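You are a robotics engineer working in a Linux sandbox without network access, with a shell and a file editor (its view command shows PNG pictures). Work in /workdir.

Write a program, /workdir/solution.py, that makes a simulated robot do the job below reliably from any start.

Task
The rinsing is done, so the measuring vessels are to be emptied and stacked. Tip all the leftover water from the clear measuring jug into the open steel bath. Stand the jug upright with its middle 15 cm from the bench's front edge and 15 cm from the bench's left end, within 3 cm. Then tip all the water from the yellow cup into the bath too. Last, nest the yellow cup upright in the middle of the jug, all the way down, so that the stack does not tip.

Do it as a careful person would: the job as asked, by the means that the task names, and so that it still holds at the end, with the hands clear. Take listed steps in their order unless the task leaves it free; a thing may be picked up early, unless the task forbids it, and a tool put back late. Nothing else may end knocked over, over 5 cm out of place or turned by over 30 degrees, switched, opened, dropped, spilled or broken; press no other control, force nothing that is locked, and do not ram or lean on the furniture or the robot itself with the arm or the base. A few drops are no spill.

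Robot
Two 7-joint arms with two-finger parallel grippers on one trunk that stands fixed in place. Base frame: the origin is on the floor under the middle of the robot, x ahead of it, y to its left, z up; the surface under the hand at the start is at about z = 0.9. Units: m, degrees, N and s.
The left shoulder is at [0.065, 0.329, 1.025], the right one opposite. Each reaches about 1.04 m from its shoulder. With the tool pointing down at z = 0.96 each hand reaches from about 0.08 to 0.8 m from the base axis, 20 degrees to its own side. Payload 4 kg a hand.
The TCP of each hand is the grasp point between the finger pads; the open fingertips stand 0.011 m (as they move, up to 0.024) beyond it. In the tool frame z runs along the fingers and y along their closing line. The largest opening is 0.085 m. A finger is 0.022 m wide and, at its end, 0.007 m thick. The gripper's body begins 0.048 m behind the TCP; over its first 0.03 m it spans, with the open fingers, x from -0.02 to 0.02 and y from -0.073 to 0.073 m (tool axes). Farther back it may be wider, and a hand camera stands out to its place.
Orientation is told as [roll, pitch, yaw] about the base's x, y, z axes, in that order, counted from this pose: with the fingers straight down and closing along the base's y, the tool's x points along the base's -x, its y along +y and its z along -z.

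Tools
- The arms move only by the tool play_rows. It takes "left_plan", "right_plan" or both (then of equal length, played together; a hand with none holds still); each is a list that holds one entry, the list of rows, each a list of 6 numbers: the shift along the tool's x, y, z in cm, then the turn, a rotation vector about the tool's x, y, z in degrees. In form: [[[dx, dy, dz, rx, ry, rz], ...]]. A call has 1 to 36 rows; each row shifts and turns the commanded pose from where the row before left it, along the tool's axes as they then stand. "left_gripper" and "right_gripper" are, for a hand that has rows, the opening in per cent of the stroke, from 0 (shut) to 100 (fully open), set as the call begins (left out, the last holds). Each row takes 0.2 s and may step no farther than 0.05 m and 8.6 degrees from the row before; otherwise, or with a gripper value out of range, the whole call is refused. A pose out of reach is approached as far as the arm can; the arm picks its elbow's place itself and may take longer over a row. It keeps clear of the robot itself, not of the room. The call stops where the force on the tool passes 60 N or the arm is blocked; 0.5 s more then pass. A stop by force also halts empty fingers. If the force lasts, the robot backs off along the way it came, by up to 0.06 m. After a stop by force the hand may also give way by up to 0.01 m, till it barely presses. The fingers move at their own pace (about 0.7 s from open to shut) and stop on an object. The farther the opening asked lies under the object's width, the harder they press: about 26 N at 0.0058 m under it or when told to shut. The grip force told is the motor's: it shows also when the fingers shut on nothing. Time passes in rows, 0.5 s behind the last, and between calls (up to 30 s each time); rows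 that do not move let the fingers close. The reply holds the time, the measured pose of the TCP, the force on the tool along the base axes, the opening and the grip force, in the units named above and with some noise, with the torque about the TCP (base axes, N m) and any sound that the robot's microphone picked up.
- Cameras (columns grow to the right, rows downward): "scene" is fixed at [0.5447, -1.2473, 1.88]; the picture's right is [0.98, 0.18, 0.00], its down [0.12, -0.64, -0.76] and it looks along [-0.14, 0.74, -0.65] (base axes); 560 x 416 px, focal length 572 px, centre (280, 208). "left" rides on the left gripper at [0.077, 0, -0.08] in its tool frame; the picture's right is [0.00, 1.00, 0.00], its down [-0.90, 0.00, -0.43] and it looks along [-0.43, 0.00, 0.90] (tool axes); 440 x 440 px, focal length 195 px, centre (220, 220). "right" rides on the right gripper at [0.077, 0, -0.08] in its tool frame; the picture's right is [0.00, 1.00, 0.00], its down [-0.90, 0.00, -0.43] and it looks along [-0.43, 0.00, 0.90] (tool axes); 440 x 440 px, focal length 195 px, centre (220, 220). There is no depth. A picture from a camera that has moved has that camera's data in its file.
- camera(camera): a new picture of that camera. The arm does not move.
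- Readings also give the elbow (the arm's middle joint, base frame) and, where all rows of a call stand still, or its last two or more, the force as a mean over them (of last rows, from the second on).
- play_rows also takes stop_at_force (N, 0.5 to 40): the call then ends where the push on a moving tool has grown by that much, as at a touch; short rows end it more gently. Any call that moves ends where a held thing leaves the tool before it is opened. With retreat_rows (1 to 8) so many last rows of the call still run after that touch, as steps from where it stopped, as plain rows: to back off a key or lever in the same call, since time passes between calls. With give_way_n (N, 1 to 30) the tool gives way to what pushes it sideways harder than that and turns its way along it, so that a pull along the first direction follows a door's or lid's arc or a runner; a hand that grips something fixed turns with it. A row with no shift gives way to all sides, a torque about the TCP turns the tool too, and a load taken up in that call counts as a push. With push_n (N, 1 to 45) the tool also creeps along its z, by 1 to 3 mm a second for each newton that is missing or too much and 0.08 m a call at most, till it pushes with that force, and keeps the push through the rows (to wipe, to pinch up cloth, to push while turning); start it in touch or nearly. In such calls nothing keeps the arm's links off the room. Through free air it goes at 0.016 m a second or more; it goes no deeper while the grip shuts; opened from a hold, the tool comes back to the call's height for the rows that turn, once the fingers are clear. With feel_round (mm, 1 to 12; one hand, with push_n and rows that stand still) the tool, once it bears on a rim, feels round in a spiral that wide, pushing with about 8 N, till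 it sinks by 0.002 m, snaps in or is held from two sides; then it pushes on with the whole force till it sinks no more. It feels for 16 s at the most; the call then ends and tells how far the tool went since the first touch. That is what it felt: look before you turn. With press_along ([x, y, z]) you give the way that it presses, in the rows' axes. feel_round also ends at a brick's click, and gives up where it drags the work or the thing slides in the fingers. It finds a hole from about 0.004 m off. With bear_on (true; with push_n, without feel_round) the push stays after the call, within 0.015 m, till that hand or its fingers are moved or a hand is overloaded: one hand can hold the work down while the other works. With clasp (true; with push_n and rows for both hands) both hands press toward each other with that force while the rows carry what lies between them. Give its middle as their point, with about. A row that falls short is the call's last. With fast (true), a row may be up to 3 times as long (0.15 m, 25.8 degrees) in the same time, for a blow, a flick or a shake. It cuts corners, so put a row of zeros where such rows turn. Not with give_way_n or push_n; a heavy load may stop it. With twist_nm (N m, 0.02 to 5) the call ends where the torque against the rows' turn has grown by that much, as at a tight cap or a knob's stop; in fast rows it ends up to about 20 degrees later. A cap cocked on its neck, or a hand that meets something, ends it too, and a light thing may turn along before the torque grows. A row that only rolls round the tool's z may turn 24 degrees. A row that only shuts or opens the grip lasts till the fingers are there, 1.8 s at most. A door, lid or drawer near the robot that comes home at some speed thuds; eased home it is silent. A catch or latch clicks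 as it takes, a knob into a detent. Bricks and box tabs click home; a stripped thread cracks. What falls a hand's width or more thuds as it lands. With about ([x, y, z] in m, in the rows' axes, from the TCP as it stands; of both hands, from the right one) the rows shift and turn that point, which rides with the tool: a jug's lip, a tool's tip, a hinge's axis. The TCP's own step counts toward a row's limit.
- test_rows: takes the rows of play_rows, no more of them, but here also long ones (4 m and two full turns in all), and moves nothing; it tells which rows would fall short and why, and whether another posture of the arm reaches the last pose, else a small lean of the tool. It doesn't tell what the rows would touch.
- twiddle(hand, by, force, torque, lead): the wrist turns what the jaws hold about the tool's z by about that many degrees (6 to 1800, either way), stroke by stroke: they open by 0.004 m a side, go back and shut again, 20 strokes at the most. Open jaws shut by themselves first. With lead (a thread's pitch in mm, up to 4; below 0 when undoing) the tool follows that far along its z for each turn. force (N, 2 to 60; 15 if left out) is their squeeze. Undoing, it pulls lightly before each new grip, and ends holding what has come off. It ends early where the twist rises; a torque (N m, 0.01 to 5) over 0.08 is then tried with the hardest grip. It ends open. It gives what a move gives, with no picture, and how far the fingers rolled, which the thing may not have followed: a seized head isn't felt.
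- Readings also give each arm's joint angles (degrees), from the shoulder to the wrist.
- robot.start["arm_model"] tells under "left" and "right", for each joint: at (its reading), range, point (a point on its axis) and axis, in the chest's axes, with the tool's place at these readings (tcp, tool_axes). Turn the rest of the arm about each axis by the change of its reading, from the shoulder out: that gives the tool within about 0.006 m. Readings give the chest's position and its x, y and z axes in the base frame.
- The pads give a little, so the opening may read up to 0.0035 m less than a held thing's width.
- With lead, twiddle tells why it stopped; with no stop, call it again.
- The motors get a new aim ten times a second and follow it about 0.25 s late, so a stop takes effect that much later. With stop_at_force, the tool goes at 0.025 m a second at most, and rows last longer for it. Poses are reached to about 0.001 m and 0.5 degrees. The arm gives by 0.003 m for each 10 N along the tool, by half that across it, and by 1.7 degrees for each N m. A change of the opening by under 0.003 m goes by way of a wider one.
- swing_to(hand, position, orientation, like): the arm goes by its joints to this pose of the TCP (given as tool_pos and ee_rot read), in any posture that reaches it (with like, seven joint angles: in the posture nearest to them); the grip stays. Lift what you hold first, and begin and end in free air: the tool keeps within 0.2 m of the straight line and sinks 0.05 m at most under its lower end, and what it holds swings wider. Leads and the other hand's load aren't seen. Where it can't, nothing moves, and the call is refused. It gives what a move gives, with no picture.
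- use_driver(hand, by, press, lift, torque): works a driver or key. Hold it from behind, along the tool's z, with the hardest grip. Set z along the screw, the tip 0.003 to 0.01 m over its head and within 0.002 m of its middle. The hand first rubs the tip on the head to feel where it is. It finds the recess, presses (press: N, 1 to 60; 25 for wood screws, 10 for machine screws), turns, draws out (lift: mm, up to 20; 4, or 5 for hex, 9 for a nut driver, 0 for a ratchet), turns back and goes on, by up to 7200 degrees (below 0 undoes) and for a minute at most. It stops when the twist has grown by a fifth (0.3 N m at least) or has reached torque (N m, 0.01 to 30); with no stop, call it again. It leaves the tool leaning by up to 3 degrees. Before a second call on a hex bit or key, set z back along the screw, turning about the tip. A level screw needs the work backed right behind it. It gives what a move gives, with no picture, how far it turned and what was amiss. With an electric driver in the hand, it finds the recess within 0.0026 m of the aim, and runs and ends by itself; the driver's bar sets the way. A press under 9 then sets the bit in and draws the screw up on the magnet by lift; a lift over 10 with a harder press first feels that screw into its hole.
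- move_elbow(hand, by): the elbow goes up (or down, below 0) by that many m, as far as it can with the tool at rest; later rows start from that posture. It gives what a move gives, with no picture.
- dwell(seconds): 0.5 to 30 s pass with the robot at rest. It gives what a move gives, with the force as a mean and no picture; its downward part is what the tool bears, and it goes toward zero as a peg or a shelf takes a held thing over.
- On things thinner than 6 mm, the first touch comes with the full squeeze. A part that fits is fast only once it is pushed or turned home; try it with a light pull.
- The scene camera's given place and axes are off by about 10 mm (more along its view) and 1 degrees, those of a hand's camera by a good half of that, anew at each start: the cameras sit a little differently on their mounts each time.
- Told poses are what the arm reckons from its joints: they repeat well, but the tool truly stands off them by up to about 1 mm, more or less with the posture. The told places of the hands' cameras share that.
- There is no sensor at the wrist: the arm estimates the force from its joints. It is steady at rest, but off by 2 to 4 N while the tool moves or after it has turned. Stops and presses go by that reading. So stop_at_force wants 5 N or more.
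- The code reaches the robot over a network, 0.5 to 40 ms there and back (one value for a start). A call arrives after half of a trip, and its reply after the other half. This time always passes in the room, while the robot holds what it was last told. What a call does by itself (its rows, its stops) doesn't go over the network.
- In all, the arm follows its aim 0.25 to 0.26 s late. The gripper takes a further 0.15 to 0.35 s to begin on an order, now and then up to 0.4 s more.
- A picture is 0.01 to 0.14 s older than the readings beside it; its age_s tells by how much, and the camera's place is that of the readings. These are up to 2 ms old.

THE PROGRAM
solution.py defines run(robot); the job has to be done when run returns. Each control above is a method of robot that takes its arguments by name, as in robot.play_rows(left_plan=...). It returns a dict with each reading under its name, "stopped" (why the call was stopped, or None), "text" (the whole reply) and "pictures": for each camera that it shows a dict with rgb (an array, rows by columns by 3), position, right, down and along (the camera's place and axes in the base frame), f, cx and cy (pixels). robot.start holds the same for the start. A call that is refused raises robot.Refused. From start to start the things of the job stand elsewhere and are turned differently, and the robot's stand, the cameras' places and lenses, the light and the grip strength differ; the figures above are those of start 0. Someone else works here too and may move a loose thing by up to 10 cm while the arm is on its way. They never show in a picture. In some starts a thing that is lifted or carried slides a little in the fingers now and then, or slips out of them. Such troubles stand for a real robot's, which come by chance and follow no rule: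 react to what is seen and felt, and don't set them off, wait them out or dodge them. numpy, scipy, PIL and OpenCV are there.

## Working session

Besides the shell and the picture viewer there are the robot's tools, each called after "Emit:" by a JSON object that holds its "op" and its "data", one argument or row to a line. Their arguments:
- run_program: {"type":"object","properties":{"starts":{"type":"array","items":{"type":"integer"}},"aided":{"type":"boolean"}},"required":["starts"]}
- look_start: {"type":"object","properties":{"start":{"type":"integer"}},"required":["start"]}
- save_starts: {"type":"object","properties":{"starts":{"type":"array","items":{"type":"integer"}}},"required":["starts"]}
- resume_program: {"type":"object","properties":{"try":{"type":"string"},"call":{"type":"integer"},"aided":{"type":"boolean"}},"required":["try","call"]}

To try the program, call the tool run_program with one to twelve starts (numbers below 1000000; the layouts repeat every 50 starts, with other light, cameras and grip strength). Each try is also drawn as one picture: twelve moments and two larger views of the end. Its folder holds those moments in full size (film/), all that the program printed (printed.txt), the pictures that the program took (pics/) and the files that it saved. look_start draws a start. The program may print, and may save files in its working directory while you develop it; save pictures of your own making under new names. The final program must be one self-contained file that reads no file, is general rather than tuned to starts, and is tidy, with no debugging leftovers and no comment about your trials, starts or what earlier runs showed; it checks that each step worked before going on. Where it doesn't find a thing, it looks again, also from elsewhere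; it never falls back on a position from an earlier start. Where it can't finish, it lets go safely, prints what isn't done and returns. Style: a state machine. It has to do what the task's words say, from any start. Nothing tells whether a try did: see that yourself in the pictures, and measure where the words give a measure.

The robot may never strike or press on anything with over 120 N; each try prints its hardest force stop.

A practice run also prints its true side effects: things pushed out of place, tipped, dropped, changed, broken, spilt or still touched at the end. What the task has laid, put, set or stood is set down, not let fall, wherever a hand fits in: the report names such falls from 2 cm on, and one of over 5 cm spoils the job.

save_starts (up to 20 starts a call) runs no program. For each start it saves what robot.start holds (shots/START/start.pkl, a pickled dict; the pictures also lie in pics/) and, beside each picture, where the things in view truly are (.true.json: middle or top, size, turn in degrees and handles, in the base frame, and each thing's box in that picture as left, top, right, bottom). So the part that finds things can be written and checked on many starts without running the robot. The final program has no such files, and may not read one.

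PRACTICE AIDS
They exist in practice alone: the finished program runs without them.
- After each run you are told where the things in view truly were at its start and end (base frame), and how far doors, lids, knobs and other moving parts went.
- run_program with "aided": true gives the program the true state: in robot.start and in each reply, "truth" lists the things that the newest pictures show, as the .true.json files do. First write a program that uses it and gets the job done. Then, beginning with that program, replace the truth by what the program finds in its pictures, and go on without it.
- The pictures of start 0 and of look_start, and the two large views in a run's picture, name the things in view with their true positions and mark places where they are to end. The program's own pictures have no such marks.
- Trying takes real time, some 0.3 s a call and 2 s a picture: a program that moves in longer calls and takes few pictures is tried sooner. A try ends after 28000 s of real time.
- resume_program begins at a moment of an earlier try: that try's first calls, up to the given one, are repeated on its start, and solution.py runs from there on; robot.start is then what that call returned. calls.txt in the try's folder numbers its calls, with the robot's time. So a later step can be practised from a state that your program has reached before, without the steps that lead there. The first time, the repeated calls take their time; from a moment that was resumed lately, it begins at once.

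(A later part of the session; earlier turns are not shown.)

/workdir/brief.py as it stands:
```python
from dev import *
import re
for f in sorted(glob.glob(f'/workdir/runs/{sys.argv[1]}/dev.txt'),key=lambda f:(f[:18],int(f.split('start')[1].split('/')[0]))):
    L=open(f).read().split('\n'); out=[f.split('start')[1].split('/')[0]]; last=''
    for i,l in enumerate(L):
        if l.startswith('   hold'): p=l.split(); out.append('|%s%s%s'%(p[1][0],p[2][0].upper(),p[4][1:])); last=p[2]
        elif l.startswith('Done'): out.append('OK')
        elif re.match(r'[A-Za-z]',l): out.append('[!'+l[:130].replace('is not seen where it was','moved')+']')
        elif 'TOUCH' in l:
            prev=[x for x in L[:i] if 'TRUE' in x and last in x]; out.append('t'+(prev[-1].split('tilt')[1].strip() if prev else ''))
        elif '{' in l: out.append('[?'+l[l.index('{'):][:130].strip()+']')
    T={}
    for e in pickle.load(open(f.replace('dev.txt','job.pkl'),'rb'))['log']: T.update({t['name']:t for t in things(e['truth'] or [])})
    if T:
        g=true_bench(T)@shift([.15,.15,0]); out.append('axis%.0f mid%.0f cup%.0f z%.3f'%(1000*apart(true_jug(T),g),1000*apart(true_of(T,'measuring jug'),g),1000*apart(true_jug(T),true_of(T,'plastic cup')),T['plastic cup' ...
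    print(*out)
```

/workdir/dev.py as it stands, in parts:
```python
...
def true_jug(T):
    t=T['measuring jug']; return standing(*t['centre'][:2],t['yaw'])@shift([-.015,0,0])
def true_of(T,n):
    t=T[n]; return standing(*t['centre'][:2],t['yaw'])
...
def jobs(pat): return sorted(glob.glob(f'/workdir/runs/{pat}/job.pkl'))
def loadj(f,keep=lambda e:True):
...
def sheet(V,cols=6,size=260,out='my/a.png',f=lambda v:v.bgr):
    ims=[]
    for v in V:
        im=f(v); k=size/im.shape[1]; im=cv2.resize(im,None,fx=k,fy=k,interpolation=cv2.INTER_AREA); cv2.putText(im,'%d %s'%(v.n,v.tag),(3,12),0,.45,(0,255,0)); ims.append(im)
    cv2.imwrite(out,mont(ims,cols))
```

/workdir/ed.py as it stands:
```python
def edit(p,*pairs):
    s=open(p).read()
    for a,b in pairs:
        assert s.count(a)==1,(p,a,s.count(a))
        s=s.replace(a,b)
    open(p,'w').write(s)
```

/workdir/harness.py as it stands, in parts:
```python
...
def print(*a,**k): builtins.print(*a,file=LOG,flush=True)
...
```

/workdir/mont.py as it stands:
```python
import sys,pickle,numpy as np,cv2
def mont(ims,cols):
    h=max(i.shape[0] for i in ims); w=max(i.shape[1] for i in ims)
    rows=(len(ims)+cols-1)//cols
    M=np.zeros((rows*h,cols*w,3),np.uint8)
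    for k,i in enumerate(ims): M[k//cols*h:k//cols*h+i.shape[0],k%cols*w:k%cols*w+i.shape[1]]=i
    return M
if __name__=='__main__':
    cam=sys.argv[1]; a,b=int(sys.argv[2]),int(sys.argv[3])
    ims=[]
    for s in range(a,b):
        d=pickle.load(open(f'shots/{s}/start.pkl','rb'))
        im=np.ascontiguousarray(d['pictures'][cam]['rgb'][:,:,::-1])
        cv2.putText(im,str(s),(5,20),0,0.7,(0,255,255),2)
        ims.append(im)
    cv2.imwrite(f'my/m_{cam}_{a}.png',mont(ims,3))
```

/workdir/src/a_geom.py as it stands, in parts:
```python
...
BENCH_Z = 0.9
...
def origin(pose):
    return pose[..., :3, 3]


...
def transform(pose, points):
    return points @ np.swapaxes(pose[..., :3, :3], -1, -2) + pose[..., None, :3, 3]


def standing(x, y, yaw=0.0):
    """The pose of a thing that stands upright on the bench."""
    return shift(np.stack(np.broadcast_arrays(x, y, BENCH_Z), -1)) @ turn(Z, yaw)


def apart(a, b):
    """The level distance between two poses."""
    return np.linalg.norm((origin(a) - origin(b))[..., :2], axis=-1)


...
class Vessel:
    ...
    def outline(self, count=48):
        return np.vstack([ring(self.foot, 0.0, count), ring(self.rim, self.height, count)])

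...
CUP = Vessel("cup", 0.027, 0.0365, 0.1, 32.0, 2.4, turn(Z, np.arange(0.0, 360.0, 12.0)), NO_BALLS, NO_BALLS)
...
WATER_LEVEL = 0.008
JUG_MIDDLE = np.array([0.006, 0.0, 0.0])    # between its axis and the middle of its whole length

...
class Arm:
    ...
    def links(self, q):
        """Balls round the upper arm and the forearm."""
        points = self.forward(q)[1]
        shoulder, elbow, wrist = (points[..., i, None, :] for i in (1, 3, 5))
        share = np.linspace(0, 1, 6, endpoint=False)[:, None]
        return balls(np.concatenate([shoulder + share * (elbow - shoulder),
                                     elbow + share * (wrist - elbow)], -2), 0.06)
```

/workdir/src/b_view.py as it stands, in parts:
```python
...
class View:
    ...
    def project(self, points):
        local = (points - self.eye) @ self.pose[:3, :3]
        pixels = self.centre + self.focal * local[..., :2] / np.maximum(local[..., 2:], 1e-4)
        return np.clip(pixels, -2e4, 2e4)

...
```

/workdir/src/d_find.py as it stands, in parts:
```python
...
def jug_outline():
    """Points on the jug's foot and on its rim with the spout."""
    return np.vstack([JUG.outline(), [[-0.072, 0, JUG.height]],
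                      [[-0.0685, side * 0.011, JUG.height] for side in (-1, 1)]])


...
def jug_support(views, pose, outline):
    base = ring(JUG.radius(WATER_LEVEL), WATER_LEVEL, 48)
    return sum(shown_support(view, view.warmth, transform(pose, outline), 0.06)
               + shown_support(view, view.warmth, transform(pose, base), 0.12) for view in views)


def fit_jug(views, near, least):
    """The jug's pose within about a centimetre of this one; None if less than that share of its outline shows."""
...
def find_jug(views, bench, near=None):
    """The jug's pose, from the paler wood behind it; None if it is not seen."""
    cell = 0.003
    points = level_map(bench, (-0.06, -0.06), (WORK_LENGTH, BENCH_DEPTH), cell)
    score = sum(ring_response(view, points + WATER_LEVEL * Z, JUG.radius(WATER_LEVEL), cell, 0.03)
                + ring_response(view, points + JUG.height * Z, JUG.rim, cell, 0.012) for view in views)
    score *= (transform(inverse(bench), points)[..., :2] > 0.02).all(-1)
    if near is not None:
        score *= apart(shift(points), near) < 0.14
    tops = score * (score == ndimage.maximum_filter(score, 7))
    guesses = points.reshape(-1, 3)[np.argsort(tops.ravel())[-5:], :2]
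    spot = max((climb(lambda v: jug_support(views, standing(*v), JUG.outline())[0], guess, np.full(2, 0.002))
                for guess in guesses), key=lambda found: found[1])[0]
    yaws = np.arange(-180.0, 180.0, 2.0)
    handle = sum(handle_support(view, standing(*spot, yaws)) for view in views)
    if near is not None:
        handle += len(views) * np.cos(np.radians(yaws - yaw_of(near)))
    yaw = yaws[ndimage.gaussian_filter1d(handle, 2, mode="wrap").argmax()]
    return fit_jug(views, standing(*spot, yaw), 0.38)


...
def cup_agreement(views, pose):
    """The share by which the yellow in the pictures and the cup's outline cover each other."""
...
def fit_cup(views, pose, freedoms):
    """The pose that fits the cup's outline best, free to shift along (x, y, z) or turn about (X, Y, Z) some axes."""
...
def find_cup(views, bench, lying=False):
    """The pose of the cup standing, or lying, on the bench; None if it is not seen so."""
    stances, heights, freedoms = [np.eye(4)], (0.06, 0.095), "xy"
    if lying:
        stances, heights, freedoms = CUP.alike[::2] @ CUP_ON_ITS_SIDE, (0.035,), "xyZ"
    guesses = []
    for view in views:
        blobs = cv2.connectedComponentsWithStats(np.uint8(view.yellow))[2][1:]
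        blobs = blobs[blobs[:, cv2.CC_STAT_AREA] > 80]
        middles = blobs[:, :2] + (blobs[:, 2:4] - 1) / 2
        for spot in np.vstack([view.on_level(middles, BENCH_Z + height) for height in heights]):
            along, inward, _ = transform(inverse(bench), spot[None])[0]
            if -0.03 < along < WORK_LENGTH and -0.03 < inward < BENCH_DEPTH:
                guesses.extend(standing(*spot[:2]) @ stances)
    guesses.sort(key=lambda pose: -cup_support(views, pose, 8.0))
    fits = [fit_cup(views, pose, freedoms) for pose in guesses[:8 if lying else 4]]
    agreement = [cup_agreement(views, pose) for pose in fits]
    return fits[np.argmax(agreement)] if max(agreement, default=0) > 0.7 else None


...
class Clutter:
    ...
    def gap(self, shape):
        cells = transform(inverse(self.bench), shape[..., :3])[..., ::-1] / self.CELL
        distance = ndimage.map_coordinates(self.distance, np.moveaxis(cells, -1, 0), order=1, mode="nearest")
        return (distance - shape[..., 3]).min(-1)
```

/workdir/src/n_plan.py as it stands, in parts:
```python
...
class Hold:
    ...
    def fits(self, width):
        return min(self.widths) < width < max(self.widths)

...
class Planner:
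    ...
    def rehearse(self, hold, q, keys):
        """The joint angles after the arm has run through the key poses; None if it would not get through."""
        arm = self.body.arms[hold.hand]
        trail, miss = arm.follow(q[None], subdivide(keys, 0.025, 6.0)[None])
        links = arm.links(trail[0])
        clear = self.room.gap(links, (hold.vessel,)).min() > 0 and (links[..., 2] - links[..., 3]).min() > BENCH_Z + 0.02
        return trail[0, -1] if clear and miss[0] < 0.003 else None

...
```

Emit:
{"op": "run_program", "data": {
  "starts": [158,161,164,167,170,173,176,179,181,182,186,189],
  "aided": true
}}

```text
start 158: the program ran to its end; ended at 264 s after 111 calls; force stops 0; side effects: none; picture: runs/021_start158/film.png
truly, at the start (base frame, m): measuring jug middle [0.531, 0.05, 0.972], turned -45.0 degrees; ultrasonic bath middle [0.679, 0.294, 0.99], turned 137.0 degrees; plastic cup middle [0.759, -0.262, 0.95], turned 13.0 degrees; ultrasonic bath timer knob middle [0.72, 0.388, 0.932], turned to 0.0 degrees (shut 0.0, open 270.0); sealant tin middle [0.697, 0.484, 0.925], turned -45.0 degrees
truly, at the end (base frame, m): measuring jug middle [0.456, 0.162, 0.972], turned -24.0 degrees; ultrasonic bath middle [0.679, 0.294, 0.99], turned 137.0 degrees; fitting bench top top [1.329, -0.438, 0.9], turned -45.0 degrees; plastic cup middle [0.444, 0.171, 0.954], turned 103.0 degrees
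truly, parts that move: ultrasonic bath timer knob turns from 0 (shut) to 270 (open) degrees: 0 at the start, 0 to 0 on the way, 0 at the end; tester lid turns from 0 (shut) to 100 (open) degrees: -0 at the start, -0 to -0 on the way, -0 at the end; green test button slides from 0 (shut) to 4 (open) mm: -0 at the start, -0 to -0 on the way, -0 at the end; tester power switch turns from 0 (shut) to 90 (open) degrees: 0 at the start, 0 to 0 on the way, 0 at the end; left fitting bench drawer slides from 0 (shut) to 465 (open) mm: 0 at the start, 0 to 0 on the way, 0 at the end; gauge needle turns from 0 (shut) to 270 (open) degrees: 0 at the start, 0 to 0 on the way, 0 at the end

start 161: the program ran to its end; ended at 258 s after 110 calls; force stops 0; side effects: none; picture: runs/021_start161/film.png
truly, at the start (base frame, m): measuring jug middle [0.493, 0.077, 0.972], turned -45.0 degrees; ultrasonic bath middle [0.897, 0.164, 0.99], turned 32.0 degrees; plastic cup middle [0.74, -0.273, 0.95], turned 104.0 degrees
truly, at the end (base frame, m): measuring jug middle [0.52, 0.084, 0.972], turned -43.0 degrees; ultrasonic bath middle [0.897, 0.164, 0.99], turned 32.0 degrees; fitting bench top top [1.4, -0.509, 0.9], turned -45.0 degrees; plastic cup middle [0.507, 0.095, 0.954], turned 10.0 degrees
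truly, parts that move: tester lid turns from 0 (shut) to 100 (open) degrees: -0 at the start, -0 to -0 on the way, -0 at the end; ultrasonic bath timer knob turns from 0 (shut) to 270 (open) degrees: 0 at the start, 0 to 0 on the way, 0 at the end; green test button slides from 0 (shut) to 4 (open) mm: -0 at the start, -0 to -0 on the way, -0 at the end; tester power switch turns from 0 (shut) to 90 (open) degrees: 0 at the start, 0 to 0 on the way, 0 at the end; left fitting bench drawer slides from 0 (shut) to 465 (open) mm: 0 at the start, 0 to 0 on the way, 0 at the end

start 164: the program ran to its end; ended at 288 s after 130 calls; force stops 0; side effects: none; picture: runs/021_start164/film.png
truly, at the start (base frame, m): measuring jug middle [0.503, 0.092, 0.972], turned -45.0 degrees; ultrasonic bath middle [0.78, 0.179, 0.99], turned -55.0 degrees; plastic cup middle [0.67, 0.009, 0.95], turned -98.0 degrees; sealant tin middle [0.719, 0.497, 0.925], turned -45.0 degrees
truly, at the end (base frame, m): measuring jug middle [0.484, 0.119, 0.972], turned -61.0 degrees; ultrasonic bath middle [0.78, 0.179, 0.99], turned -55.0 degrees; fitting bench top top [1.365, -0.474, 0.9], turned -45.0 degrees; plastic cup middle [0.481, 0.136, 0.954], turned 154.0 degrees
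truly, parts that move: ultrasonic bath timer knob turns from 0 (shut) to 270 (open) degrees: 0 at the start, 0 to 0 on the way, 0 at the end; ultrasonic bath power button slides from 0 (shut) to 2 (open) mm: -0 at the start, -0 to -0 on the way, -0 at the end; tester lid turns from 0 (shut) to 100 (open) degrees: -0 at the start, -0 to -0 on the way, -0 at the end; green test button slides from 0 (shut) to 4 (open) mm: -0 at the start, -0 to -0 on the way, -0 at the end; tester power switch turns from 0 (shut) to 90 (open) degrees: 0 at the start, 0 to 0 on the way, 0 at the end; left fitting bench drawer slides from 0 (shut) to 465 (open) mm: 0 at the start, 0 to 0 on the way, 0 at the end

start 167: the program ran to its end; ended at 253 s after 110 calls; force stops 0; side effects: none; picture: runs/021_start167/film.png
truly, at the start (base frame, m): measuring jug middle [0.422, 0.06, 0.972], turned -45.0 degrees; ultrasonic bath middle [0.661, 0.163, 0.99], turned 130.0 degrees; plastic cup middle [0.808, -0.351, 0.95], turned -13.0 degrees; sealant tin middle [0.689, 0.406, 0.925], turned -45.0 degrees; sealant tin middle [0.759, 0.335, 0.925], turned -45.0 degrees
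truly, at the end (base frame, m): measuring jug middle [0.455, 0.089, 0.972], turned -26.0 degrees; ultrasonic bath middle [0.661, 0.163, 0.99], turned 130.0 degrees; fitting bench top top [1.329, -0.509, 0.9], turned -45.0 degrees; plastic cup middle [0.445, 0.095, 0.954], turned 63.0 degrees
truly, parts that move: tester lid turns from 0 (shut) to 100 (open) degrees: -0 at the start, -0 to -0 on the way, -0 at the end; green test button slides from 0 (shut) to 4 (open) mm: -0 at the start, -0 to -0 on the way, -0 at the end; tester power switch turns from 0 (shut) to 90 (open) degrees: 0 at the start, 0 to 0 on the way, 0 at the end; left fitting bench drawer slides from 0 (shut) to 465 (open) mm: 0 at the start, 0 to 0 on the way, 0 at the end; gauge needle turns from 0 (shut) to 270 (open) degrees: 0 at the start, 0 to 0 on the way, 0 at the end

start 170: the program ran to its end; ended at 291 s after 130 calls; force stops 0; side effects: none; picture: runs/021_start170/film.png
truly, at the start (base frame, m): measuring jug middle [0.651, -0.063, 0.972], turned -45.0 degrees; ultrasonic bath middle [0.669, 0.32, 0.99], turned 146.0 degrees; fitting bench top top [1.365, -0.474, 0.9], turned -45.0 degrees; plastic cup middle [0.78, 0.006, 0.95], turned -103.0 degrees; sealant tin middle [0.699, 0.517, 0.925], turned -45.0 degrees; tester lid middle [0.855, -0.114, 0.995], turned to -0.0 degrees (shut 0.0, open 100.0)
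truly, at the end (base frame, m): measuring jug middle [0.488, 0.11, 0.972], turned -45.0 degrees; ultrasonic bath middle [0.669, 0.32, 0.99], turned 146.0 degrees; fitting bench top top [1.365, -0.474, 0.9], turned -45.0 degrees; plastic cup middle [0.477, 0.118, 0.954], turned -63.0 degrees
truly, parts that move: tester lid turns from 0 (shut) to 100 (open) degrees: -0 at the start, -0 to -0 on the way, -0 at the end; green test button slides from 0 (shut) to 4 (open) mm: -0 at the start, -0 to -0 on the way, -0 at the end; tester power switch turns from 0 (shut) to 90 (open) degrees: 0 at the start, 0 to 0 on the way, 0 at the end; left fitting bench drawer slides from 0 (shut) to 465 (open) mm: 0 at the start, 0 to 0 on the way, 0 at the end; gauge needle turns from 0 (shut) to 270 (open) degrees: 0 at the start, 0 to 0 on the way, 0 at the end

start 173: the program ran to its end; ended at 466 s after 209 calls; force stops 0; side effects: none; picture: runs/021_start173/film.png
truly, at the start (base frame, m): measuring jug middle [0.476, 0.099, 0.972], turned -45.0 degrees; ultrasonic bath middle [0.699, 0.142, 0.99], turned -32.0 degrees; plastic cup middle [0.602, -0.206, 0.95], turned -2.0 degrees; sealant tin middle [0.695, 0.412, 0.925], turned -45.0 degrees; sealant tin middle [0.766, 0.342, 0.925], turned -45.0 degrees
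truly, at the end (base frame, m): measuring jug middle [0.453, 0.083, 0.972], turned -47.0 degrees; ultrasonic bath middle [0.699, 0.142, 0.99], turned -32.0 degrees; fitting bench top top [1.329, -0.509, 0.9], turned -45.0 degrees; plastic cup middle [0.445, 0.093, 0.954], turned -115.0 degrees
truly, parts that move: ultrasonic bath timer knob turns from 0 (shut) to 270 (open) degrees: 0 at the start, 0 to 0 on the way, 0 at the end; tester lid turns from 0 (shut) to 100 (open) degrees: -0 at the start, -0 to -0 on the way, -0 at the end; green test button slides from 0 (shut) to 4 (open) mm: -0 at the start, -0 to -0 on the way, -0 at the end; tester power switch turns from 0 (shut) to 90 (open) degrees: 0 at the start, 0 to 0 on the way, 0 at the end; left fitting bench drawer slides from 0 (shut) to 465 (open) mm: 0 at the start, 0 to 0 on the way, 0 at the end; ultrasonic bath power button slides from 0 (shut) to 2 (open) mm: -0 at the start, -0 to -0 on the way, -0 at the end

start 176: the program ran to its end; ended at 299 s after 131 calls; force stops 0; side effects: none; picture: runs/021_start176/film.png
truly, at the start (base frame, m): measuring jug middle [0.522, 0.145, 0.972], turned -90.0 degrees; ultrasonic bath middle [0.699, -0.068, 0.99], turned 11.0 degrees; plastic cup middle [0.441, -0.219, 0.95], turned 117.0 degrees; green test button middle [0.518, -0.415, 0.959], slid to -0.0 (shut 0.0, open 0.004); tester lid middle [0.573, -0.285, 0.995], turned to -0.0 degrees (shut 0.0, open 100.0); tester power switch middle [0.575, -0.45, 0.974], turned to 0.0 degrees (shut 0.0, open 90.0); drive motor middle [0.483, -0.632, 0.919], turned -175.0 degrees
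truly, at the end (base frame, m): measuring jug middle [0.476, 0.139, 0.972], turned -111.0 degrees; ultrasonic bath middle [0.699, -0.068, 0.99], turned 11.0 degrees; fitting bench top top [0.68, -0.9, 0.9], turned -90.0 degrees; plastic cup middle [0.48, 0.153, 0.954], turned 14.0 degrees; green test button middle [0.518, -0.415, 0.959], slid to -0.0 (shut 0.0, open 0.004); tester power switch middle [0.575, -0.45, 0.974], turned to 0.0 degrees (shut 0.0, open 90.0); tester lid middle [0.573, -0.285, 0.995], turned to -0.0 degrees (shut 0.0, open 100.0); drive motor middle [0.483, -0.632, 0.919], turned -175.0 degrees; drive motor middle [0.483, -0.727, 0.919], turned 173.0 degrees
truly, parts that move: green test button slides from 0 (shut) to 4 (open) mm: -0 at the start, -0 to -0 on the way, -0 at the end; tester lid turns from 0 (shut) to 100 (open) degrees: -0 at the start, -0 to -0 on the way, -0 at the end; tester power switch turns from 0 (shut) to 90 (open) degrees: 0 at the start, 0 to 0 on the way, 0 at the end; ultrasonic bath timer knob turns from 0 (shut) to 270 (open) degrees: 0 at the start, 0 to 0 on the way, 0 at the end; gauge needle turns from 0 (shut) to 270 (open) degrees: 0 at the start, 0 to 0 on the way, 0 at the end; ultrasonic bath power button slides from 0 (shut) to 2 (open) mm: -0 at the start, -0 to -0 on the way, -0 at the end

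start 179: the program ran to its end; ended at 312 s after 142 calls; force stops 0; side effects: none; picture: runs/021_start179/film.png
truly, at the start (base frame, m): measuring jug middle [0.565, -0.055, 0.972], turned -45.0 degrees; ultrasonic bath middle [0.884, 0.156, 0.99], turned -104.0 degrees; plastic cup middle [0.712, -0.023, 0.95], turned 154.0 degrees; sealant tin middle [0.74, 0.457, 0.925], turned -45.0 degrees
truly, at the end (base frame, m): measuring jug middle [0.453, 0.073, 0.972], turned -59.0 degrees; ultrasonic bath middle [0.884, 0.156, 0.99], turned -104.0 degrees; fitting bench top top [1.329, -0.509, 0.9], turned -45.0 degrees; plastic cup middle [0.444, 0.086, 0.954], turned 38.0 degrees
truly, parts that move: ultrasonic bath timer knob turns from 0 (shut) to 270 (open) degrees: 0 at the start, 0 to 0 on the way, 0 at the end; tester lid turns from 0 (shut) to 100 (open) degrees: -0 at the start, -0 to -0 on the way, -0 at the end; green test button slides from 0 (shut) to 4 (open) mm: -0 at the start, -0 to -0 on the way, -0 at the end; tester power switch turns from 0 (shut) to 90 (open) degrees: 0 at the start, 0 to 0 on the way, 0 at the end; left fitting bench drawer slides from 0 (shut) to 465 (open) mm: 0 at the start, 0 to 0 on the way, 0 at the end; ultrasonic bath power button slides from 0 (shut) to 2 (open) mm: -0 at the start, -0 to -0 on the way, -0 at the end; gauge needle turns from 0 (shut) to 270 (open) degrees: 0 at the start, 0 to 0 on the way, 0 at the end

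start 181: the program ran to its end; ended at 301 s after 134 calls; force stops 0; side effects: none; picture: runs/021_start181/film.png
truly, at the start (base frame, m): measuring jug middle [0.559, -0.061, 0.972], turned -45.0 degrees; ultrasonic bath middle [0.563, 0.249, 0.99], turned -43.0 degrees; plastic cup middle [0.79, -0.353, 0.95], turned -154.0 degrees; ultrasonic bath timer knob middle [0.522, 0.156, 0.932], turned to 0.0 degrees (shut 0.0, open 270.0); sealant tin middle [0.682, 0.464, 0.925], turned -45.0 degrees; sealant tin middle [0.752, 0.393, 0.925], turned -45.0 degrees
truly, at the end (base frame, m): measuring jug middle [0.456, 0.075, 0.972], turned -41.0 degrees; ultrasonic bath middle [0.563, 0.249, 0.99], turned -43.0 degrees; fitting bench top top [1.329, -0.509, 0.9], turned -45.0 degrees; plastic cup middle [0.444, 0.082, 0.954], turned -81.0 degrees
truly, parts that move: ultrasonic bath timer knob turns from 0 (shut) to 270 (open) degrees: 0 at the start, 0 to 0 on the way, 0 at the end; tester lid turns from 0 (shut) to 100 (open) degrees: -0 at the start, -0 to -0 on the way, -0 at the end; green test button slides from 0 (shut) to 4 (open) mm: -0 at the start, -0 to -0 on the way, -0 at the end; ultrasonic bath power button slides from 0 (shut) to 2 (open) mm: -0 at the start, -0 to -0 on the way, -0 at the end; tester power switch turns from 0 (shut) to 90 (open) degrees: 0 at the start, 0 to 0 on the way, 0 at the end; left fitting bench drawer slides from 0 (shut) to 465 (open) mm: 0 at the start, 0 to 0 on the way, 0 at the end; gauge needle turns from 0 (shut) to 270 (open) degrees: 0 at the start, 0 to 0 on the way, 0 at the end

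start 182: the program ran to its end; ended at 284 s after 123 calls; force stops 0; side effects: none; picture: runs/021_start182/film.png
truly, at the start (base frame, m): measuring jug middle [0.518, -0.053, 0.972], turned -45.0 degrees; ultrasonic bath middle [0.964, 0.22, 0.99], turned 135.0 degrees; plastic cup middle [0.751, -0.296, 0.95], turned -62.0 degrees; tester lid middle [0.855, -0.114, 0.995], turned to -0.0 degrees (shut 0.0, open 100.0)
truly, at the end (base frame, m): measuring jug middle [0.495, 0.119, 0.972], turned -7.0 degrees; ultrasonic bath middle [0.964, 0.22, 0.99], turned 135.0 degrees; fitting bench top top [1.365, -0.474, 0.9], turned -45.0 degrees; plastic cup middle [0.481, 0.123, 0.954], turned -134.0 degrees
truly, parts that move: tester lid turns from 0 (shut) to 100 (open) degrees: -0 at the start, -0 to -0 on the way, -0 at the end; green test button slides from 0 (shut) to 4 (open) mm: -0 at the start, -0 to -0 on the way, -0 at the end; tester power switch turns from 0 (shut) to 90 (open) degrees: 0 at the start, 0 to 0 on the way, 0 at the end; left fitting bench drawer slides from 0 (shut) to 465 (open) mm: 0 at the start, 0 to 0 on the way, 0 at the end

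start 186: the program ran to its end; ended at 304 s after 142 calls; force stops 0; side effects: none; picture: runs/021_start186/film.png
truly, at the start (base frame, m): measuring jug middle [0.455, 0.227, 0.972], turned -45.0 degrees; ultrasonic bath middle [0.721, 0.259, 0.99], turned -43.0 degrees; plastic cup middle [0.679, -0.122, 0.95], turned -46.0 degrees; ultrasonic bath timer knob middle [0.68, 0.165, 0.932], turned to 0.0 degrees (shut 0.0, open 270.0); sealant tin middle [0.724, 0.492, 0.925], turned -45.0 degrees
truly, at the end (base frame, m): measuring jug middle [0.486, 0.117, 0.972], turned -74.0 degrees; ultrasonic bath middle [0.721, 0.259, 0.99], turned -43.0 degrees; fitting bench top top [1.365, -0.474, 0.9], turned -45.0 degrees; plastic cup middle [0.483, 0.13, 0.954], turned 22.0 degrees
truly, parts that move: ultrasonic bath timer knob turns from 0 (shut) to 270 (open) degrees: 0 at the start, 0 to 0 on the way, 0 at the end; ultrasonic bath power button slides from 0 (shut) to 2 (open) mm: -0 at the start, -0 to -0 on the way, -0 at the end; tester lid turns from 0 (shut) to 100 (open) degrees: -0 at the start, -0 to -0 on the way, -0 at the end; green test button slides from 0 (shut) to 4 (open) mm: -0 at the start, -0 to -0 on the way, -0 at the end; tester power switch turns from 0 (shut) to 90 (open) degrees: 0 at the start, 0 to 0 on the way, 0 at the end; left fitting bench drawer slides from 0 (shut) to 465 (open) mm: 0 at the start, 0 to 0 on the way, 0 at the end

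start 189: the program ran to its end; ended at 275 s after 122 calls; force stops 0; side effects: none; picture: runs/021_start189/film.png
truly, at the start (base frame, m): measuring jug middle [0.411, 0.089, 0.972], turned -45.0 degrees; ultrasonic bath middle [0.795, 0.101, 0.99], turned -158.0 degrees; plastic cup middle [0.599, -0.146, 0.95], turned 56.0 degrees; sealant tin middle [0.686, 0.46, 0.925], turned -45.0 degrees; ultrasonic bath timer knob middle [0.727, 0.177, 0.932], turned to 0.0 degrees (shut 0.0, open 270.0); sealant tin middle [0.757, 0.389, 0.925], turned -45.0 degrees
truly, at the end (base frame, m): measuring jug middle [0.457, 0.092, 0.972], turned -13.0 degrees; ultrasonic bath middle [0.795, 0.101, 0.99], turned -158.0 degrees; fitting bench top top [1.329, -0.509, 0.9], turned -45.0 degrees; plastic cup middle [0.445, 0.096, 0.954], turned -71.0 degrees
truly, parts that move: ultrasonic bath timer knob turns from 0 (shut) to 270 (open) degrees: 0 at the start, 0 to 0 on the way, 0 at the end; tester lid turns from 0 (shut) to 100 (open) degrees: -0 at the start, -0 to -0 on the way, -0 at the end; green test button slides from 0 (shut) to 4 (open) mm: -0 at the start, -0 to -0 on the way, -0 at the end; tester power switch turns from 0 (shut) to 90 (open) degrees: 0 at the start, 0 to 0 on the way, 0 at the end; ultrasonic bath power button slides from 0 (shut) to 2 (open) mm: -0 at the start, -0 to -0 on the way, -0 at the end; left fitting bench drawer slides from 0 (shut) to 465 (open) mm: 0 at the start, 0 to 0 on the way, 0 at the end
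```

```bash
cd /workdir && python brief.py '021*'
```

```text
158 |lJ28 t2 t2 |lC65 t1 |lC0 t0 OK axis6 mid11 cup3 z0.954
161 |lJ40 t1 |lC52 t0 |lC0 t1 OK axis7 mid9 cup2 z0.954
164 |lJ28 t8 |lJ28 t1 t1 |rC65 t1 |lC0 t0 OK axis7 mid9 cup6 z0.954
167 |lJ28 t1 |rC52 t0 |lC0 t1 OK axis5 mid10 cup4 z0.954
170 |lJ28 [!TAKE: the jug has slid in the fingers] t1 t1 |lJ28 t5 |lC40 t9 |lC0 t0 OK axis7 mid18 cup3 z0.954
173 |lJ28 t7 t7 |lJ28 t1 |lC52 t1 t1 [!INSPECT: no cup is seen on the bench] |lC0 [!NEST: the cup has slid in the fingers] t0 [!INSPECT: no cup is seen on the bench] |lC0 t0 OK axis3 mid12 cup2 z0.954
176 |rJ28 t4 |rJ28 t1 |lC52 t5 |lC0 t0 OK axis3 mid12 cup1 z0.954
179 |lJ40 t4 |lC52 t1 |lC0 [!TAKE: the cup moved] |rC25 t1 |lC0 t0 OK axis6 mid21 cup1 z0.954
181 |lJ28 t3 |rC52 t0 |rC0 t0 [!INSPECT: no jug is seen on the bench] OK axis7 mid20 cup3 z0.954
182 |lJ40 t2 |lC65 t3 |lC0 [!TAKE: the cup moved] |lC0 t0 OK axis6 mid16 cup2 z0.954
186 |lJ28 t1 |rC65 t1 |lC0 [!TAKE: the cup moved] |rC25 t0 |lC0 t0 OK axis4 mid11 cup2 z0.954
189 |lJ28 t1 |lC52 t1 |lC0 [!TAKE: the cup moved] |lC0 t0 OK axis4 mid12 cup3 z0.954
```

```bash
cd /workdir && grep -n -B22 -A6 "no cup" runs/021_start173/dev.txt | cut -c1-170 | head -90; echo; grep -n -B16 -A3 "no jug" runs/021_start181/dev.txt | cut -c1-170; for s in 179 182 186 189; do echo $s; grep -B6 "TAKE:" runs/021_start$s/dev.txt | grep -E "TRUE|TAKE" | cut -c1-150; done; cat dev.py t_v.py
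```

```text
119-   87 play_ l t198 [0.6853, 0.1743, 1.1613] F [0.3, -1.2, 4.1] w 0.0725  
120-      TRUE plastic cup [0.682, 0.212, 1.156] 43.0 tilt 86 
121-   88 play_ l t202 [0.6895, 0.1579, 1.1797] F [0.8, -1.0, 5.2] w 0.0725  
122-      TRUE plastic cup [0.686, 0.194, 1.19] -55.0 tilt 110 
123-   89 dwell l t205 [0.6895, 0.1582, 1.1801] F [1.2, -1.2, 5.4] w 0.0725  
124-   90 play_ l t210 [0.6816, 0.193, 1.1848] F [-1.0, -0.1, 2.2] w 0.072  
125-      TRUE plastic cup [0.683, 0.212, 1.151] 96.0 tilt 32 
126-== set_down
127-   92 play_ l t217 [0.4916, 0.2393, 1.0204] F [-0.9, 0.4, 1.2] w 0.0716  
128-      TRUE plastic cup [0.491, 0.231, 0.984] 8.0 tilt 1 
129-   93 play_ l t223 [0.4918, 0.2394, 0.9863] F [-0.3, -1.7, 0.2] w 0.0716 stopped in row 26 (left hand): TOUCH 
130-      TRUE plastic cup [0.491, 0.231, 0.95] 7.0 tilt 1 
131-   94 play_ l t224 [0.4917, 0.2395, 0.9863] F [-0.3, 0.2, 0.7] w 0.0716 stopped in row 4 (left hand): TOUCH 
132-   95 cam left
133-   96 play_ l t226 [0.4917, 0.2395, 0.9863] F [-0.4, -0.1, 0.1] w 0.0848  
134-   97 play_ l t229 [0.4918, 0.2402, 1.1798] F [-0.8, 1.0, -1.5] w 0.0848  
135-   98 cam left
136-   99 swing l t232 [0.3984, 0.4901, 1.2815] F [0.2, 0.0, -0.6] w 0.0848  
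137-== inspect
138-   100 cam scene
139-   101 cam left
140-   102 cam right
141:INSPECT: no cup is seen on the bench
142-== survey
143-   103 play_ l t236 [0.3984, 0.4901, 1.2816] F [0.2, 0.4, 0.0] w 0.0848  
144-   104 swing l t237 [0.3983, 0.4901, 1.2816] F [0.3, 0.3, -0.1] w 0.0848  
145-   105 play_ r t237 [0.4009, -0.4391, 1.2464] F [-3.5, 0.1, 0.8] w 0.0853  
146-   106 swing r t238 [0.4379, -0.4393, 1.246] F [-2.7, 0.1, -0.5] w 0.0853  
147-   107 cam scene
--
191-NEST: the cup has slid in the fingers
192-== recover
193-   143 dwell l t322 [0.4456, 0.0944, 1.0691] F [-0.7, -0.9, -1.7] w 0.0716  
194-   144 play_ l t324 [0.4454, 0.0942, 1.1661] F [-0.9, -0.1, -2.9] w 0.0716  
195-      TRUE plastic cup [0.446, 0.094, 1.118] -139.0 tilt 0 
196-== set_down
197-   146 play_ l t332 [0.4794, 0.2308, 1.2295] F [-0.2, 0.1, -1.0] w 0.0716  
198-      TRUE plastic cup [0.479, 0.231, 1.182] -2.0 tilt 0 
199-   147 play_ l t335 [0.4914, 0.2342, 1.0494] F [0.0, 0.3, 0.1] w 0.0716  
200-      TRUE plastic cup [0.491, 0.235, 1.002] 8.0 tilt 0 
201-   148 play_ l t343 [0.4917, 0.2343, 0.9977] F [-1.6, 0.8, 2.1] w 0.0716  
202-      TRUE plastic cup [0.491, 0.235, 0.95] 9.0 tilt 0 
203-   149 play_ l t344 [0.4916, 0.2342, 0.9978] F [-0.5, 0.0, 0.5] w 0.0716 stopped in row 3 (left hand): TOUCH 
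204-   150 cam left
205-   151 play_ l t345 [0.4916, 0.2342, 0.9978] F [-0.2, 0.1, -0.2] w 0.0853  
206-   152 play_ l t348 [0.492, 0.234, 1.1793] F [0.6, -0.3, -1.0] w 0.0853  
207-   153 cam left
208-   154 swing l t359 [0.3986, 0.4905, 1.2821] F [1.7, -1.6, -2.2] w 0.0853  
209-== inspect
210-   155 cam scene
211-   156 cam left
212-   157 cam right
213:INSPECT: no cup is seen on the bench
214-== survey
215-   158 play_ l t363 [0.3987, 0.4904, 1.282] F [1.6, -1.5, -2.3] w 0.0853  
216-   159 swing l t363 [0.3987, 0.4904, 1.282] F [1.5, -1.2, -2.3] w 0.0853  
217-   160 play_ r t364 [0.4377, -0.4395, 1.2465] F [-3.3, 1.8, 1.8] w 0.0853  
218-   161 swing r t365 [0.4377, -0.4395, 1.2465] F [-3.4, 1.9, 1.9] w 0.0853  
219-   162 cam scene

133-   98 play_ r t239 [0.4424, 0.082, 1.0213] F [-1.0, 1.8, -0.1] w 0.0724  
134-   99 play_ r t241 [0.4423, 0.0822, 1.0214] F [-1.2, 1.7, 0.5] w 0.0809  
135-      TRUE plastic cup [0.444, 0.082, 0.954] -81.0 tilt 0 
136-   100 play_ r t242 [0.4427, 0.0814, 1.0215] F [-0.5, -0.5, -0.5] w 0.0741  
137-   101 play_ r t245 [0.4419, 0.0818, 1.0477] F [-0.1, 0.9, 0.0] w 0.0741  
138-   102 play_ r t246 [0.4413, 0.0815, 1.1804] F [1.2, 2.0, -0.1] w 0.0741  
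139-   103 cam right
140-   104 swing r t252 [0.4381, -0.4392, 1.2463] F [1.5, 0.7, 0.7] w 0.0741  
141-== check_stack
142-   105 cam scene
143-   106 cam left
144-   107 cam right
145-== inspect
146-   108 cam scene
147-   109 cam left
148-   110 cam right
149:INSPECT: no jug is seen on the bench
150-== survey
151-   111 play_ l t255 [0.3983, 0.4896, 1.2821] F [0.8, 2.0, 1.2] w 0.0405  
152-   112 swing l t256 [0.3983, 0.4896, 1.2821] F [0.7, 2.0, 1.2] w 0.0405  
179
      TRUE plastic cup [0.689, 0.067, 0.95] 64.0 tilt 0 
TAKE: the cup is not seen where it was
182
      TRUE plastic cup [0.654, 0.175, 0.95] -122.0 tilt 0 
TAKE: the cup is not seen where it was
186
      TRUE plastic cup [0.666, 0.021, 0.95] -43.0 tilt 0 
TAKE: the cup is not seen where it was
189
      TRUE plastic cup [0.606, 0.271, 0.95] -48.0 tilt 0 
TAKE: the cup is not seen where it was
import glob,json,pickle,sys,time
exec(''.join(open(f).read() for f in sorted(glob.glob('/workdir/src/[a-y]_*.py'))))
from mont import mont
np.set_printoptions(precision=4,suppress=True,linewidth=170)
def arms_of(d):
    ch=shift(d['chest position']); ch[:3,:3]=np.transpose(d['chest axes'])
    return {h:Arm(d['arm_model'][h],ch) for h in HANDS}
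def shape_of(A,d):
    out=[]
    for h in HANDS:
        q=np.radians(d[h+'_joint angles']); out+=[A[h].links(q),carry_balls(A[h].forward(q)[0],hand_shape(d[h+'_width']))]
    return np.vstack(out)
def start_of(s): return pickle.load(open(f'/workdir/shots/{s}/start.pkl','rb'))
def truth_of(s): return json.load(open(f'/workdir/shots/{s}/pics/000_scene.true.json'))['things']
def logs(pat='00[78]'):
    fs=glob.glob(f'/workdir/runs/{pat}_start*/log.pkl'); return sorted(fs,key=lambda f:int(f.split('start')[1].split('/')[0]))
def things(t): return t['things'] if isinstance(t,dict) else t
def load(f):
    L=pickle.load(open(f,'rb')); cams={n:Camera(n) for n in ('scene','left','right')}; V=[]; T={}
    for e in L:
        v=View(cams[e['name']],e['pic'],e['shape']); v.tag=e['tag']; v.bgr=np.ascontiguousarray(e['pic']['rgb'][:,:,::-1]); v.e=e; V.append(v)
        for t in things(e['truth'] or []): T.setdefault(t['name'],t)
    return int(f.split('start')[1].split('/')[0]),V,cams,T
def true_bench(T):
    t=T['fitting bench top']; return standing(*t['top'][:2],t['yaw'])@shift([-1.2,-.35,0])
def true_jug(T):
    t=T['measuring jug']; return standing(*t['centre'][:2],t['yaw'])@shift([-.015,0,0])
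def true_of(T,n):
    t=T[n]; return standing(*t['centre'][:2],t['yaw'])
def true_bench(T):
    if 'fitting bench top' in T:
        t=T['fitting bench top']; return standing(*t['top'][:2],t['yaw'])@shift([-1.2,-.35,0])
    t=T['tester lid']; return standing(*t['pivot'][:2],T['measuring jug']['yaw'])@shift([-.65,-.335,0])
def loadc(f):
    s,V,cams,T=load(f); m,B=pickle.load(open('/workdir/my/mounts.pkl','rb'))[f]
    for n in cams: cams[n].mount=m[n]
    return s,V,B,T
def gridimg(a,lo,cell,vmin,vmax,k=1,cmap=True):
    g=np.clip((a-vmin)/(vmax-vmin)*255,0,255).astype(np.uint8); im=cv2.applyColorMap(g,cv2.COLORMAP_TURBO) if cmap else cv2.cvtColor(g,cv2.COLOR_GRAY2BGR)
    ov=im.copy()
    for ax in (0,1):
        for n in range(-30,31):
            x=int(round((n*.01-lo[ax])/cell)); c=(0,0,255) if n%5==0 else (255,255,255)
            cv2.line(ov,*(((x,0),(x,9999)) if ax==0 else ((0,x),(9999,x))),c,1)
    return cv2.addWeighted(im,.8,ov,.2,0)
def jobs(pat): return sorted(glob.glob(f'/workdir/runs/{pat}/job.pkl'))
def loadj(f,keep=lambda e:True):
    d=pickle.load(open(f,'rb')); cams={n:Camera(n) for n in ('scene','left','right')}; V=[]; T={}
    for e in d['log']:
        for t in things(e['truth'] or []): T[t['name']]=t
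        if not keep(e) and e['tag']!='survey': continue
        v=View(cams[e['name']],e['pic'],e['shape']); v.tag=e['tag']; v.n=e['n']; v.bgr=np.ascontiguousarray(e['pic']['rgb'][:,:,::-1]); v.e=e; v.T=dict(T)
        if keep(e): V.append(v)
    for n in cams: cams[n].mount=d['mounts'][n]
    return V,d['bench']
def sheet(V,cols=6,size=260,out='my/a.png',f=lambda v:v.bgr):
    ims=[]
    for v in V:
        im=f(v); k=size/im.shape[1]; im=cv2.resize(im,None,fx=k,fy=k,interpolation=cv2.INTER_AREA); cv2.putText(im,'%d %s'%(v.n,v.tag),(3,12),0,.45,(0,255,0)); ims.append(im)
    cv2.imwrite(out,mont(ims,cols))
from dev import *
ns=eval(sys.argv[2]); V,B=loadj(jobs(sys.argv[1])[0],lambda e:e['n'] in ns)
for v in V:
    if v.tag=="take":
        q=find_cup([v],B,True)
        if q is not None:
            print(v.n,origin(q),q[:3,2],cup_agreement([v],q))
            for x in v.project(transform(q,CUP.outline()))[::2]: cv2.circle(v.bgr,tuple(np.int32(x)),1,(0,0,255),-1)
sheet(V,int(sys.argv[3]),int(sys.argv[4]))
```

```bash
cd /workdir && cat > t_x.py <<'E'
from dev import *
V,B=loadj(jobs('021_start173')[0],lambda e:e['n'] in (98,100,101,102,142))
W=V[:4]
tc=true_of(W[-1].T,'plastic cup')
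print('true',origin(tc),'agree',cup_agreement(W,tc),[round(cup_agreement([v],tc),2) for v in W])
f=fit_cup(W,tc,'xy'); print(origin(f),cup_agreement(W,f))
for v in V:
    for x in v.project(transform(tc,CUP.outline()))[::3]: cv2.circle(v.bgr,tuple(np.int32(x)),1,(0,0,255),-1)
ims=V
sheet(V,5,380,'my/a.png')
sheet(V,5,380,'my/b.png',lambda v:np.dstack([np.uint8(v.yellow)*255,np.uint8(v.yellow)*255,np.uint8(~v.open)*120]))
cv2.imwrite('my/c.png',np.vstack([cv2.imread('my/a.png'),cv2.imread('my/b.png')]))
V,B=loadj(jobs('021_start181')[0],lambda e:e['n'] in (103,108,109,110))
tj=true_jug(V[-1].T)
print([jug_support([v],tj,jug_outline()) for v in V], jug_support(V,tj,jug_outline()))
sheet(V,4,440,'my/d.png')
E
python t_x.py; sed -n 175,192p runs/021_start173/dev.txt | cut -c1-150
```

```text
true [0.491 0.231 0.9  ] agree 0.7024246333302561 [np.float64(0.94), np.float64(0.56), np.float64(0.92), np.float64(0.38)]
[0.4906 0.2321 0.9   ] 0.7037799477894826
[array([0.2393, 2.    ]), array([0.9569, 2.    ]), array([0.4667, 2.    ]), array([0.9937, 2.    ])] [2.6566 8.    ]
   131 play_ l t301 [0.4914, 0.2308, 1.0038] F [1.9, 0.5, 0.9] w 0.0848  
   132 cam left
   133 play_ l t303 [0.4919, 0.2306, 1.0048] F [1.6, 0.9, 2.8] w 0.0725  
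   134 play_ l t305 [0.4911, 0.2306, 1.0491] F [1.5, 0.4, -2.5] w 0.0725  
      TRUE plastic cup [0.49, 0.231, 0.994] 7.0 tilt 0 
   135 cam left
== nest
   137 play_ l t313 [0.4035, 0.1193, 1.1984] F [2.1, 0.8, -1.2] w 0.072  
      TRUE plastic cup [0.404, 0.119, 1.146] -138.0 tilt 0 
   138 play_ l t314 [0.4465, 0.0938, 1.1664] F [0.2, 0.4, 0.4] w 0.072  
      TRUE plastic cup [0.447, 0.093, 1.114] -138.0 tilt 0 
   139 cam scene
   140 cam right
   141 play_ l t320 [0.4458, 0.0944, 1.069] F [-1.0, -0.9, -1.8] w 0.0716  
      TRUE plastic cup [0.446, 0.094, 1.021] -139.0 tilt 0 
   142 cam left
NEST: the cup has slid in the fingers
== recover
```

View /workdir/my/c.png

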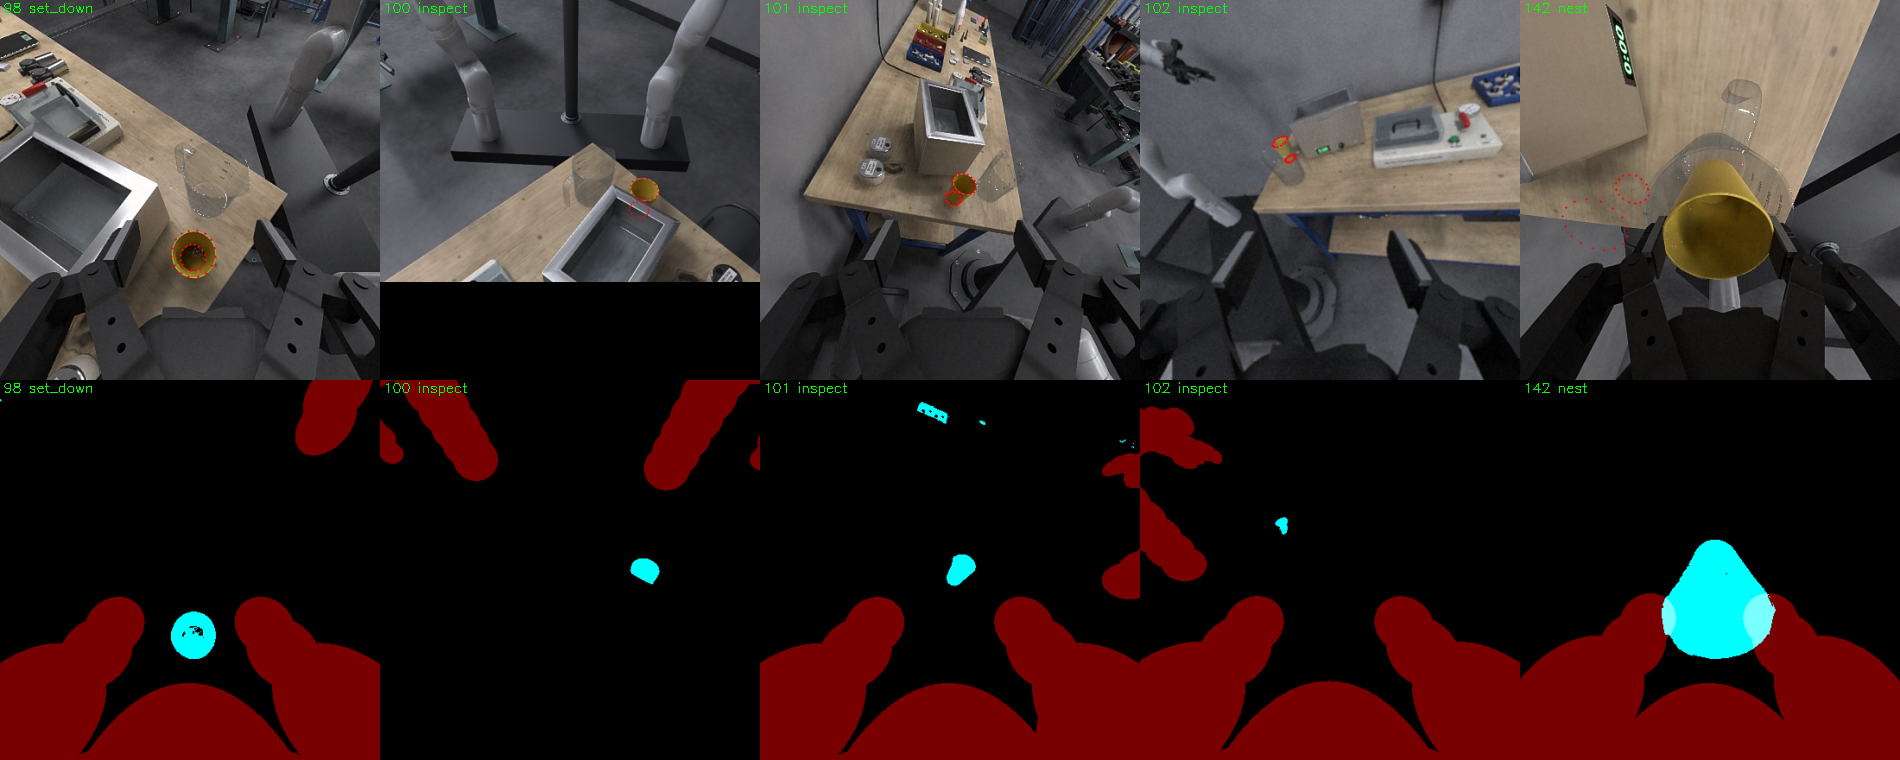

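View /workdir/my/d.png

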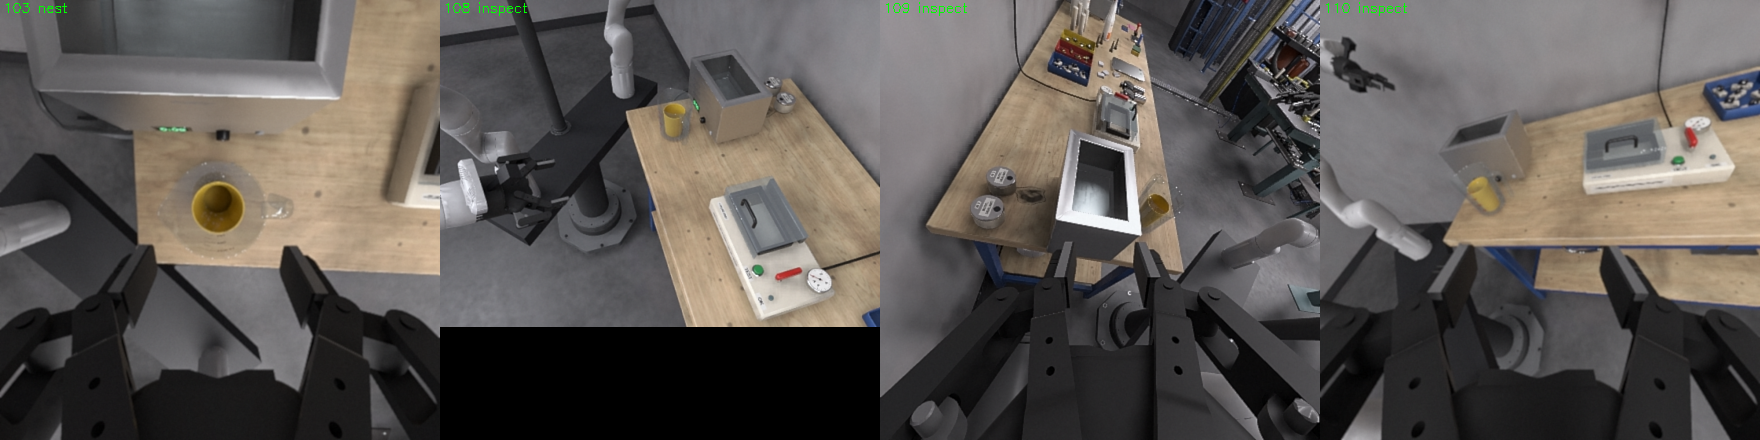

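```bash
cd /workdir && python - <<'E'
from ed import edit
edit('src/d_find.py',
('''    return fit_jug(views, standing(*spot, yaw), 0.38)
''','''    place = standing(*spot, yaw)
    expected = near is not None and apart(place, near) < 0.015
    return fit_jug(views, place, 0.27 if expected else 0.38)
'''),
('''    agreement = [cup_agreement(views, pose) for pose in fits]
    return fits[np.argmax(agreement)] if max(agreement, default=0) > 0.7 else None
''','''    best = max(fits, key=lambda pose: cup_agreement(views, pose), default=None)
    if best is None:
        return None
    clear_views = sum(cup_agreement([view], best) > 0.87 for view in views)
    return best if cup_agreement(views, best) > (0.55 if clear_views > 1 else 0.7) else None
'''))
edit('src/n_plan.py',
('''        clear = self.room.gap(links, (hold.vessel,)).min() > 0 and (links[..., 2] - links[..., 3]).min() > BENCH_Z + 0.02
''','''        lowest = (links[..., 2] - links[..., 3]).min()
        clear = self.room.gap(links, (hold.vessel,)).min() > 0 and lowest > BENCH_Z + 0.02
'''))
edit('src/a_geom.py',('JUG_MIDDLE = np.array([0.006, 0.0, 0.0])','JUG_MIDDLE = np.array([0.008, 0.0, 0.0])'))
E
cat > t_x.py <<'E'
from dev import *
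from multiprocessing import Pool
def one(f):
    V,B=loadj(f); out=[]
    for i,v in enumerate(V):
        if v.tag=='inspect' and v.camera.name=='right':
            W=V[i-2:i+1]
            if V[i-3].tag in('set_down','recover'): W=V[i-3:i+1]
            t=v.T.get('plastic cup')
            if t is None: continue
            c=find_cup(W,B)
            ok=t['tilt']<10 and abs(t['centre'][2]-.952)<.005
            if c is None:
                if ok: out.append('n%d miss'%v.n)
            else:
                e=1000*apart(c,true_of(v.T,'plastic cup'))
                if not ok or e>6: out.append('n%d WRONG %.0f tilt %s'%(v.n,e,t['tilt']))
            if not ok: out.append('(n%d lying/other)'%v.n)
    return f.split('/')[3],out
with Pool(6) as p:
    for n,o in p.map(one,jobs('01[3-9]*')+jobs('02*')):
        if o: print(n,o)
E
nproc; time OMP_NUM_THREADS=1 OPENBLAS_NUM_THREADS=1 python t_x.py
```

```text
2
013_start26 ['n114 miss']
013_start34 ['n94 WRONG 6 tilt 0']
015_start31 ['n127 miss']
015_start35 ['n110 miss']
015_start38 ['n119 miss']
016_start36 ['(n24 lying/other)', '(n40 lying/other)', '(n51 lying/other)', '(n64 lying/other)', 'n113 miss']
020_start10 ['n168 miss']
020_start31 ['n216 miss']
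020_start36 ['n168 miss']
020_start7 ['n169 miss']
021_start158 ['n111 miss']
021_start170 ['n130 miss']
021_start173 ['n126 miss', 'n181 miss']
021_start181 ['n110 miss', 'n134 miss']
real	0m56.147s
user	1m45.220s
sys	0m4.238s
```

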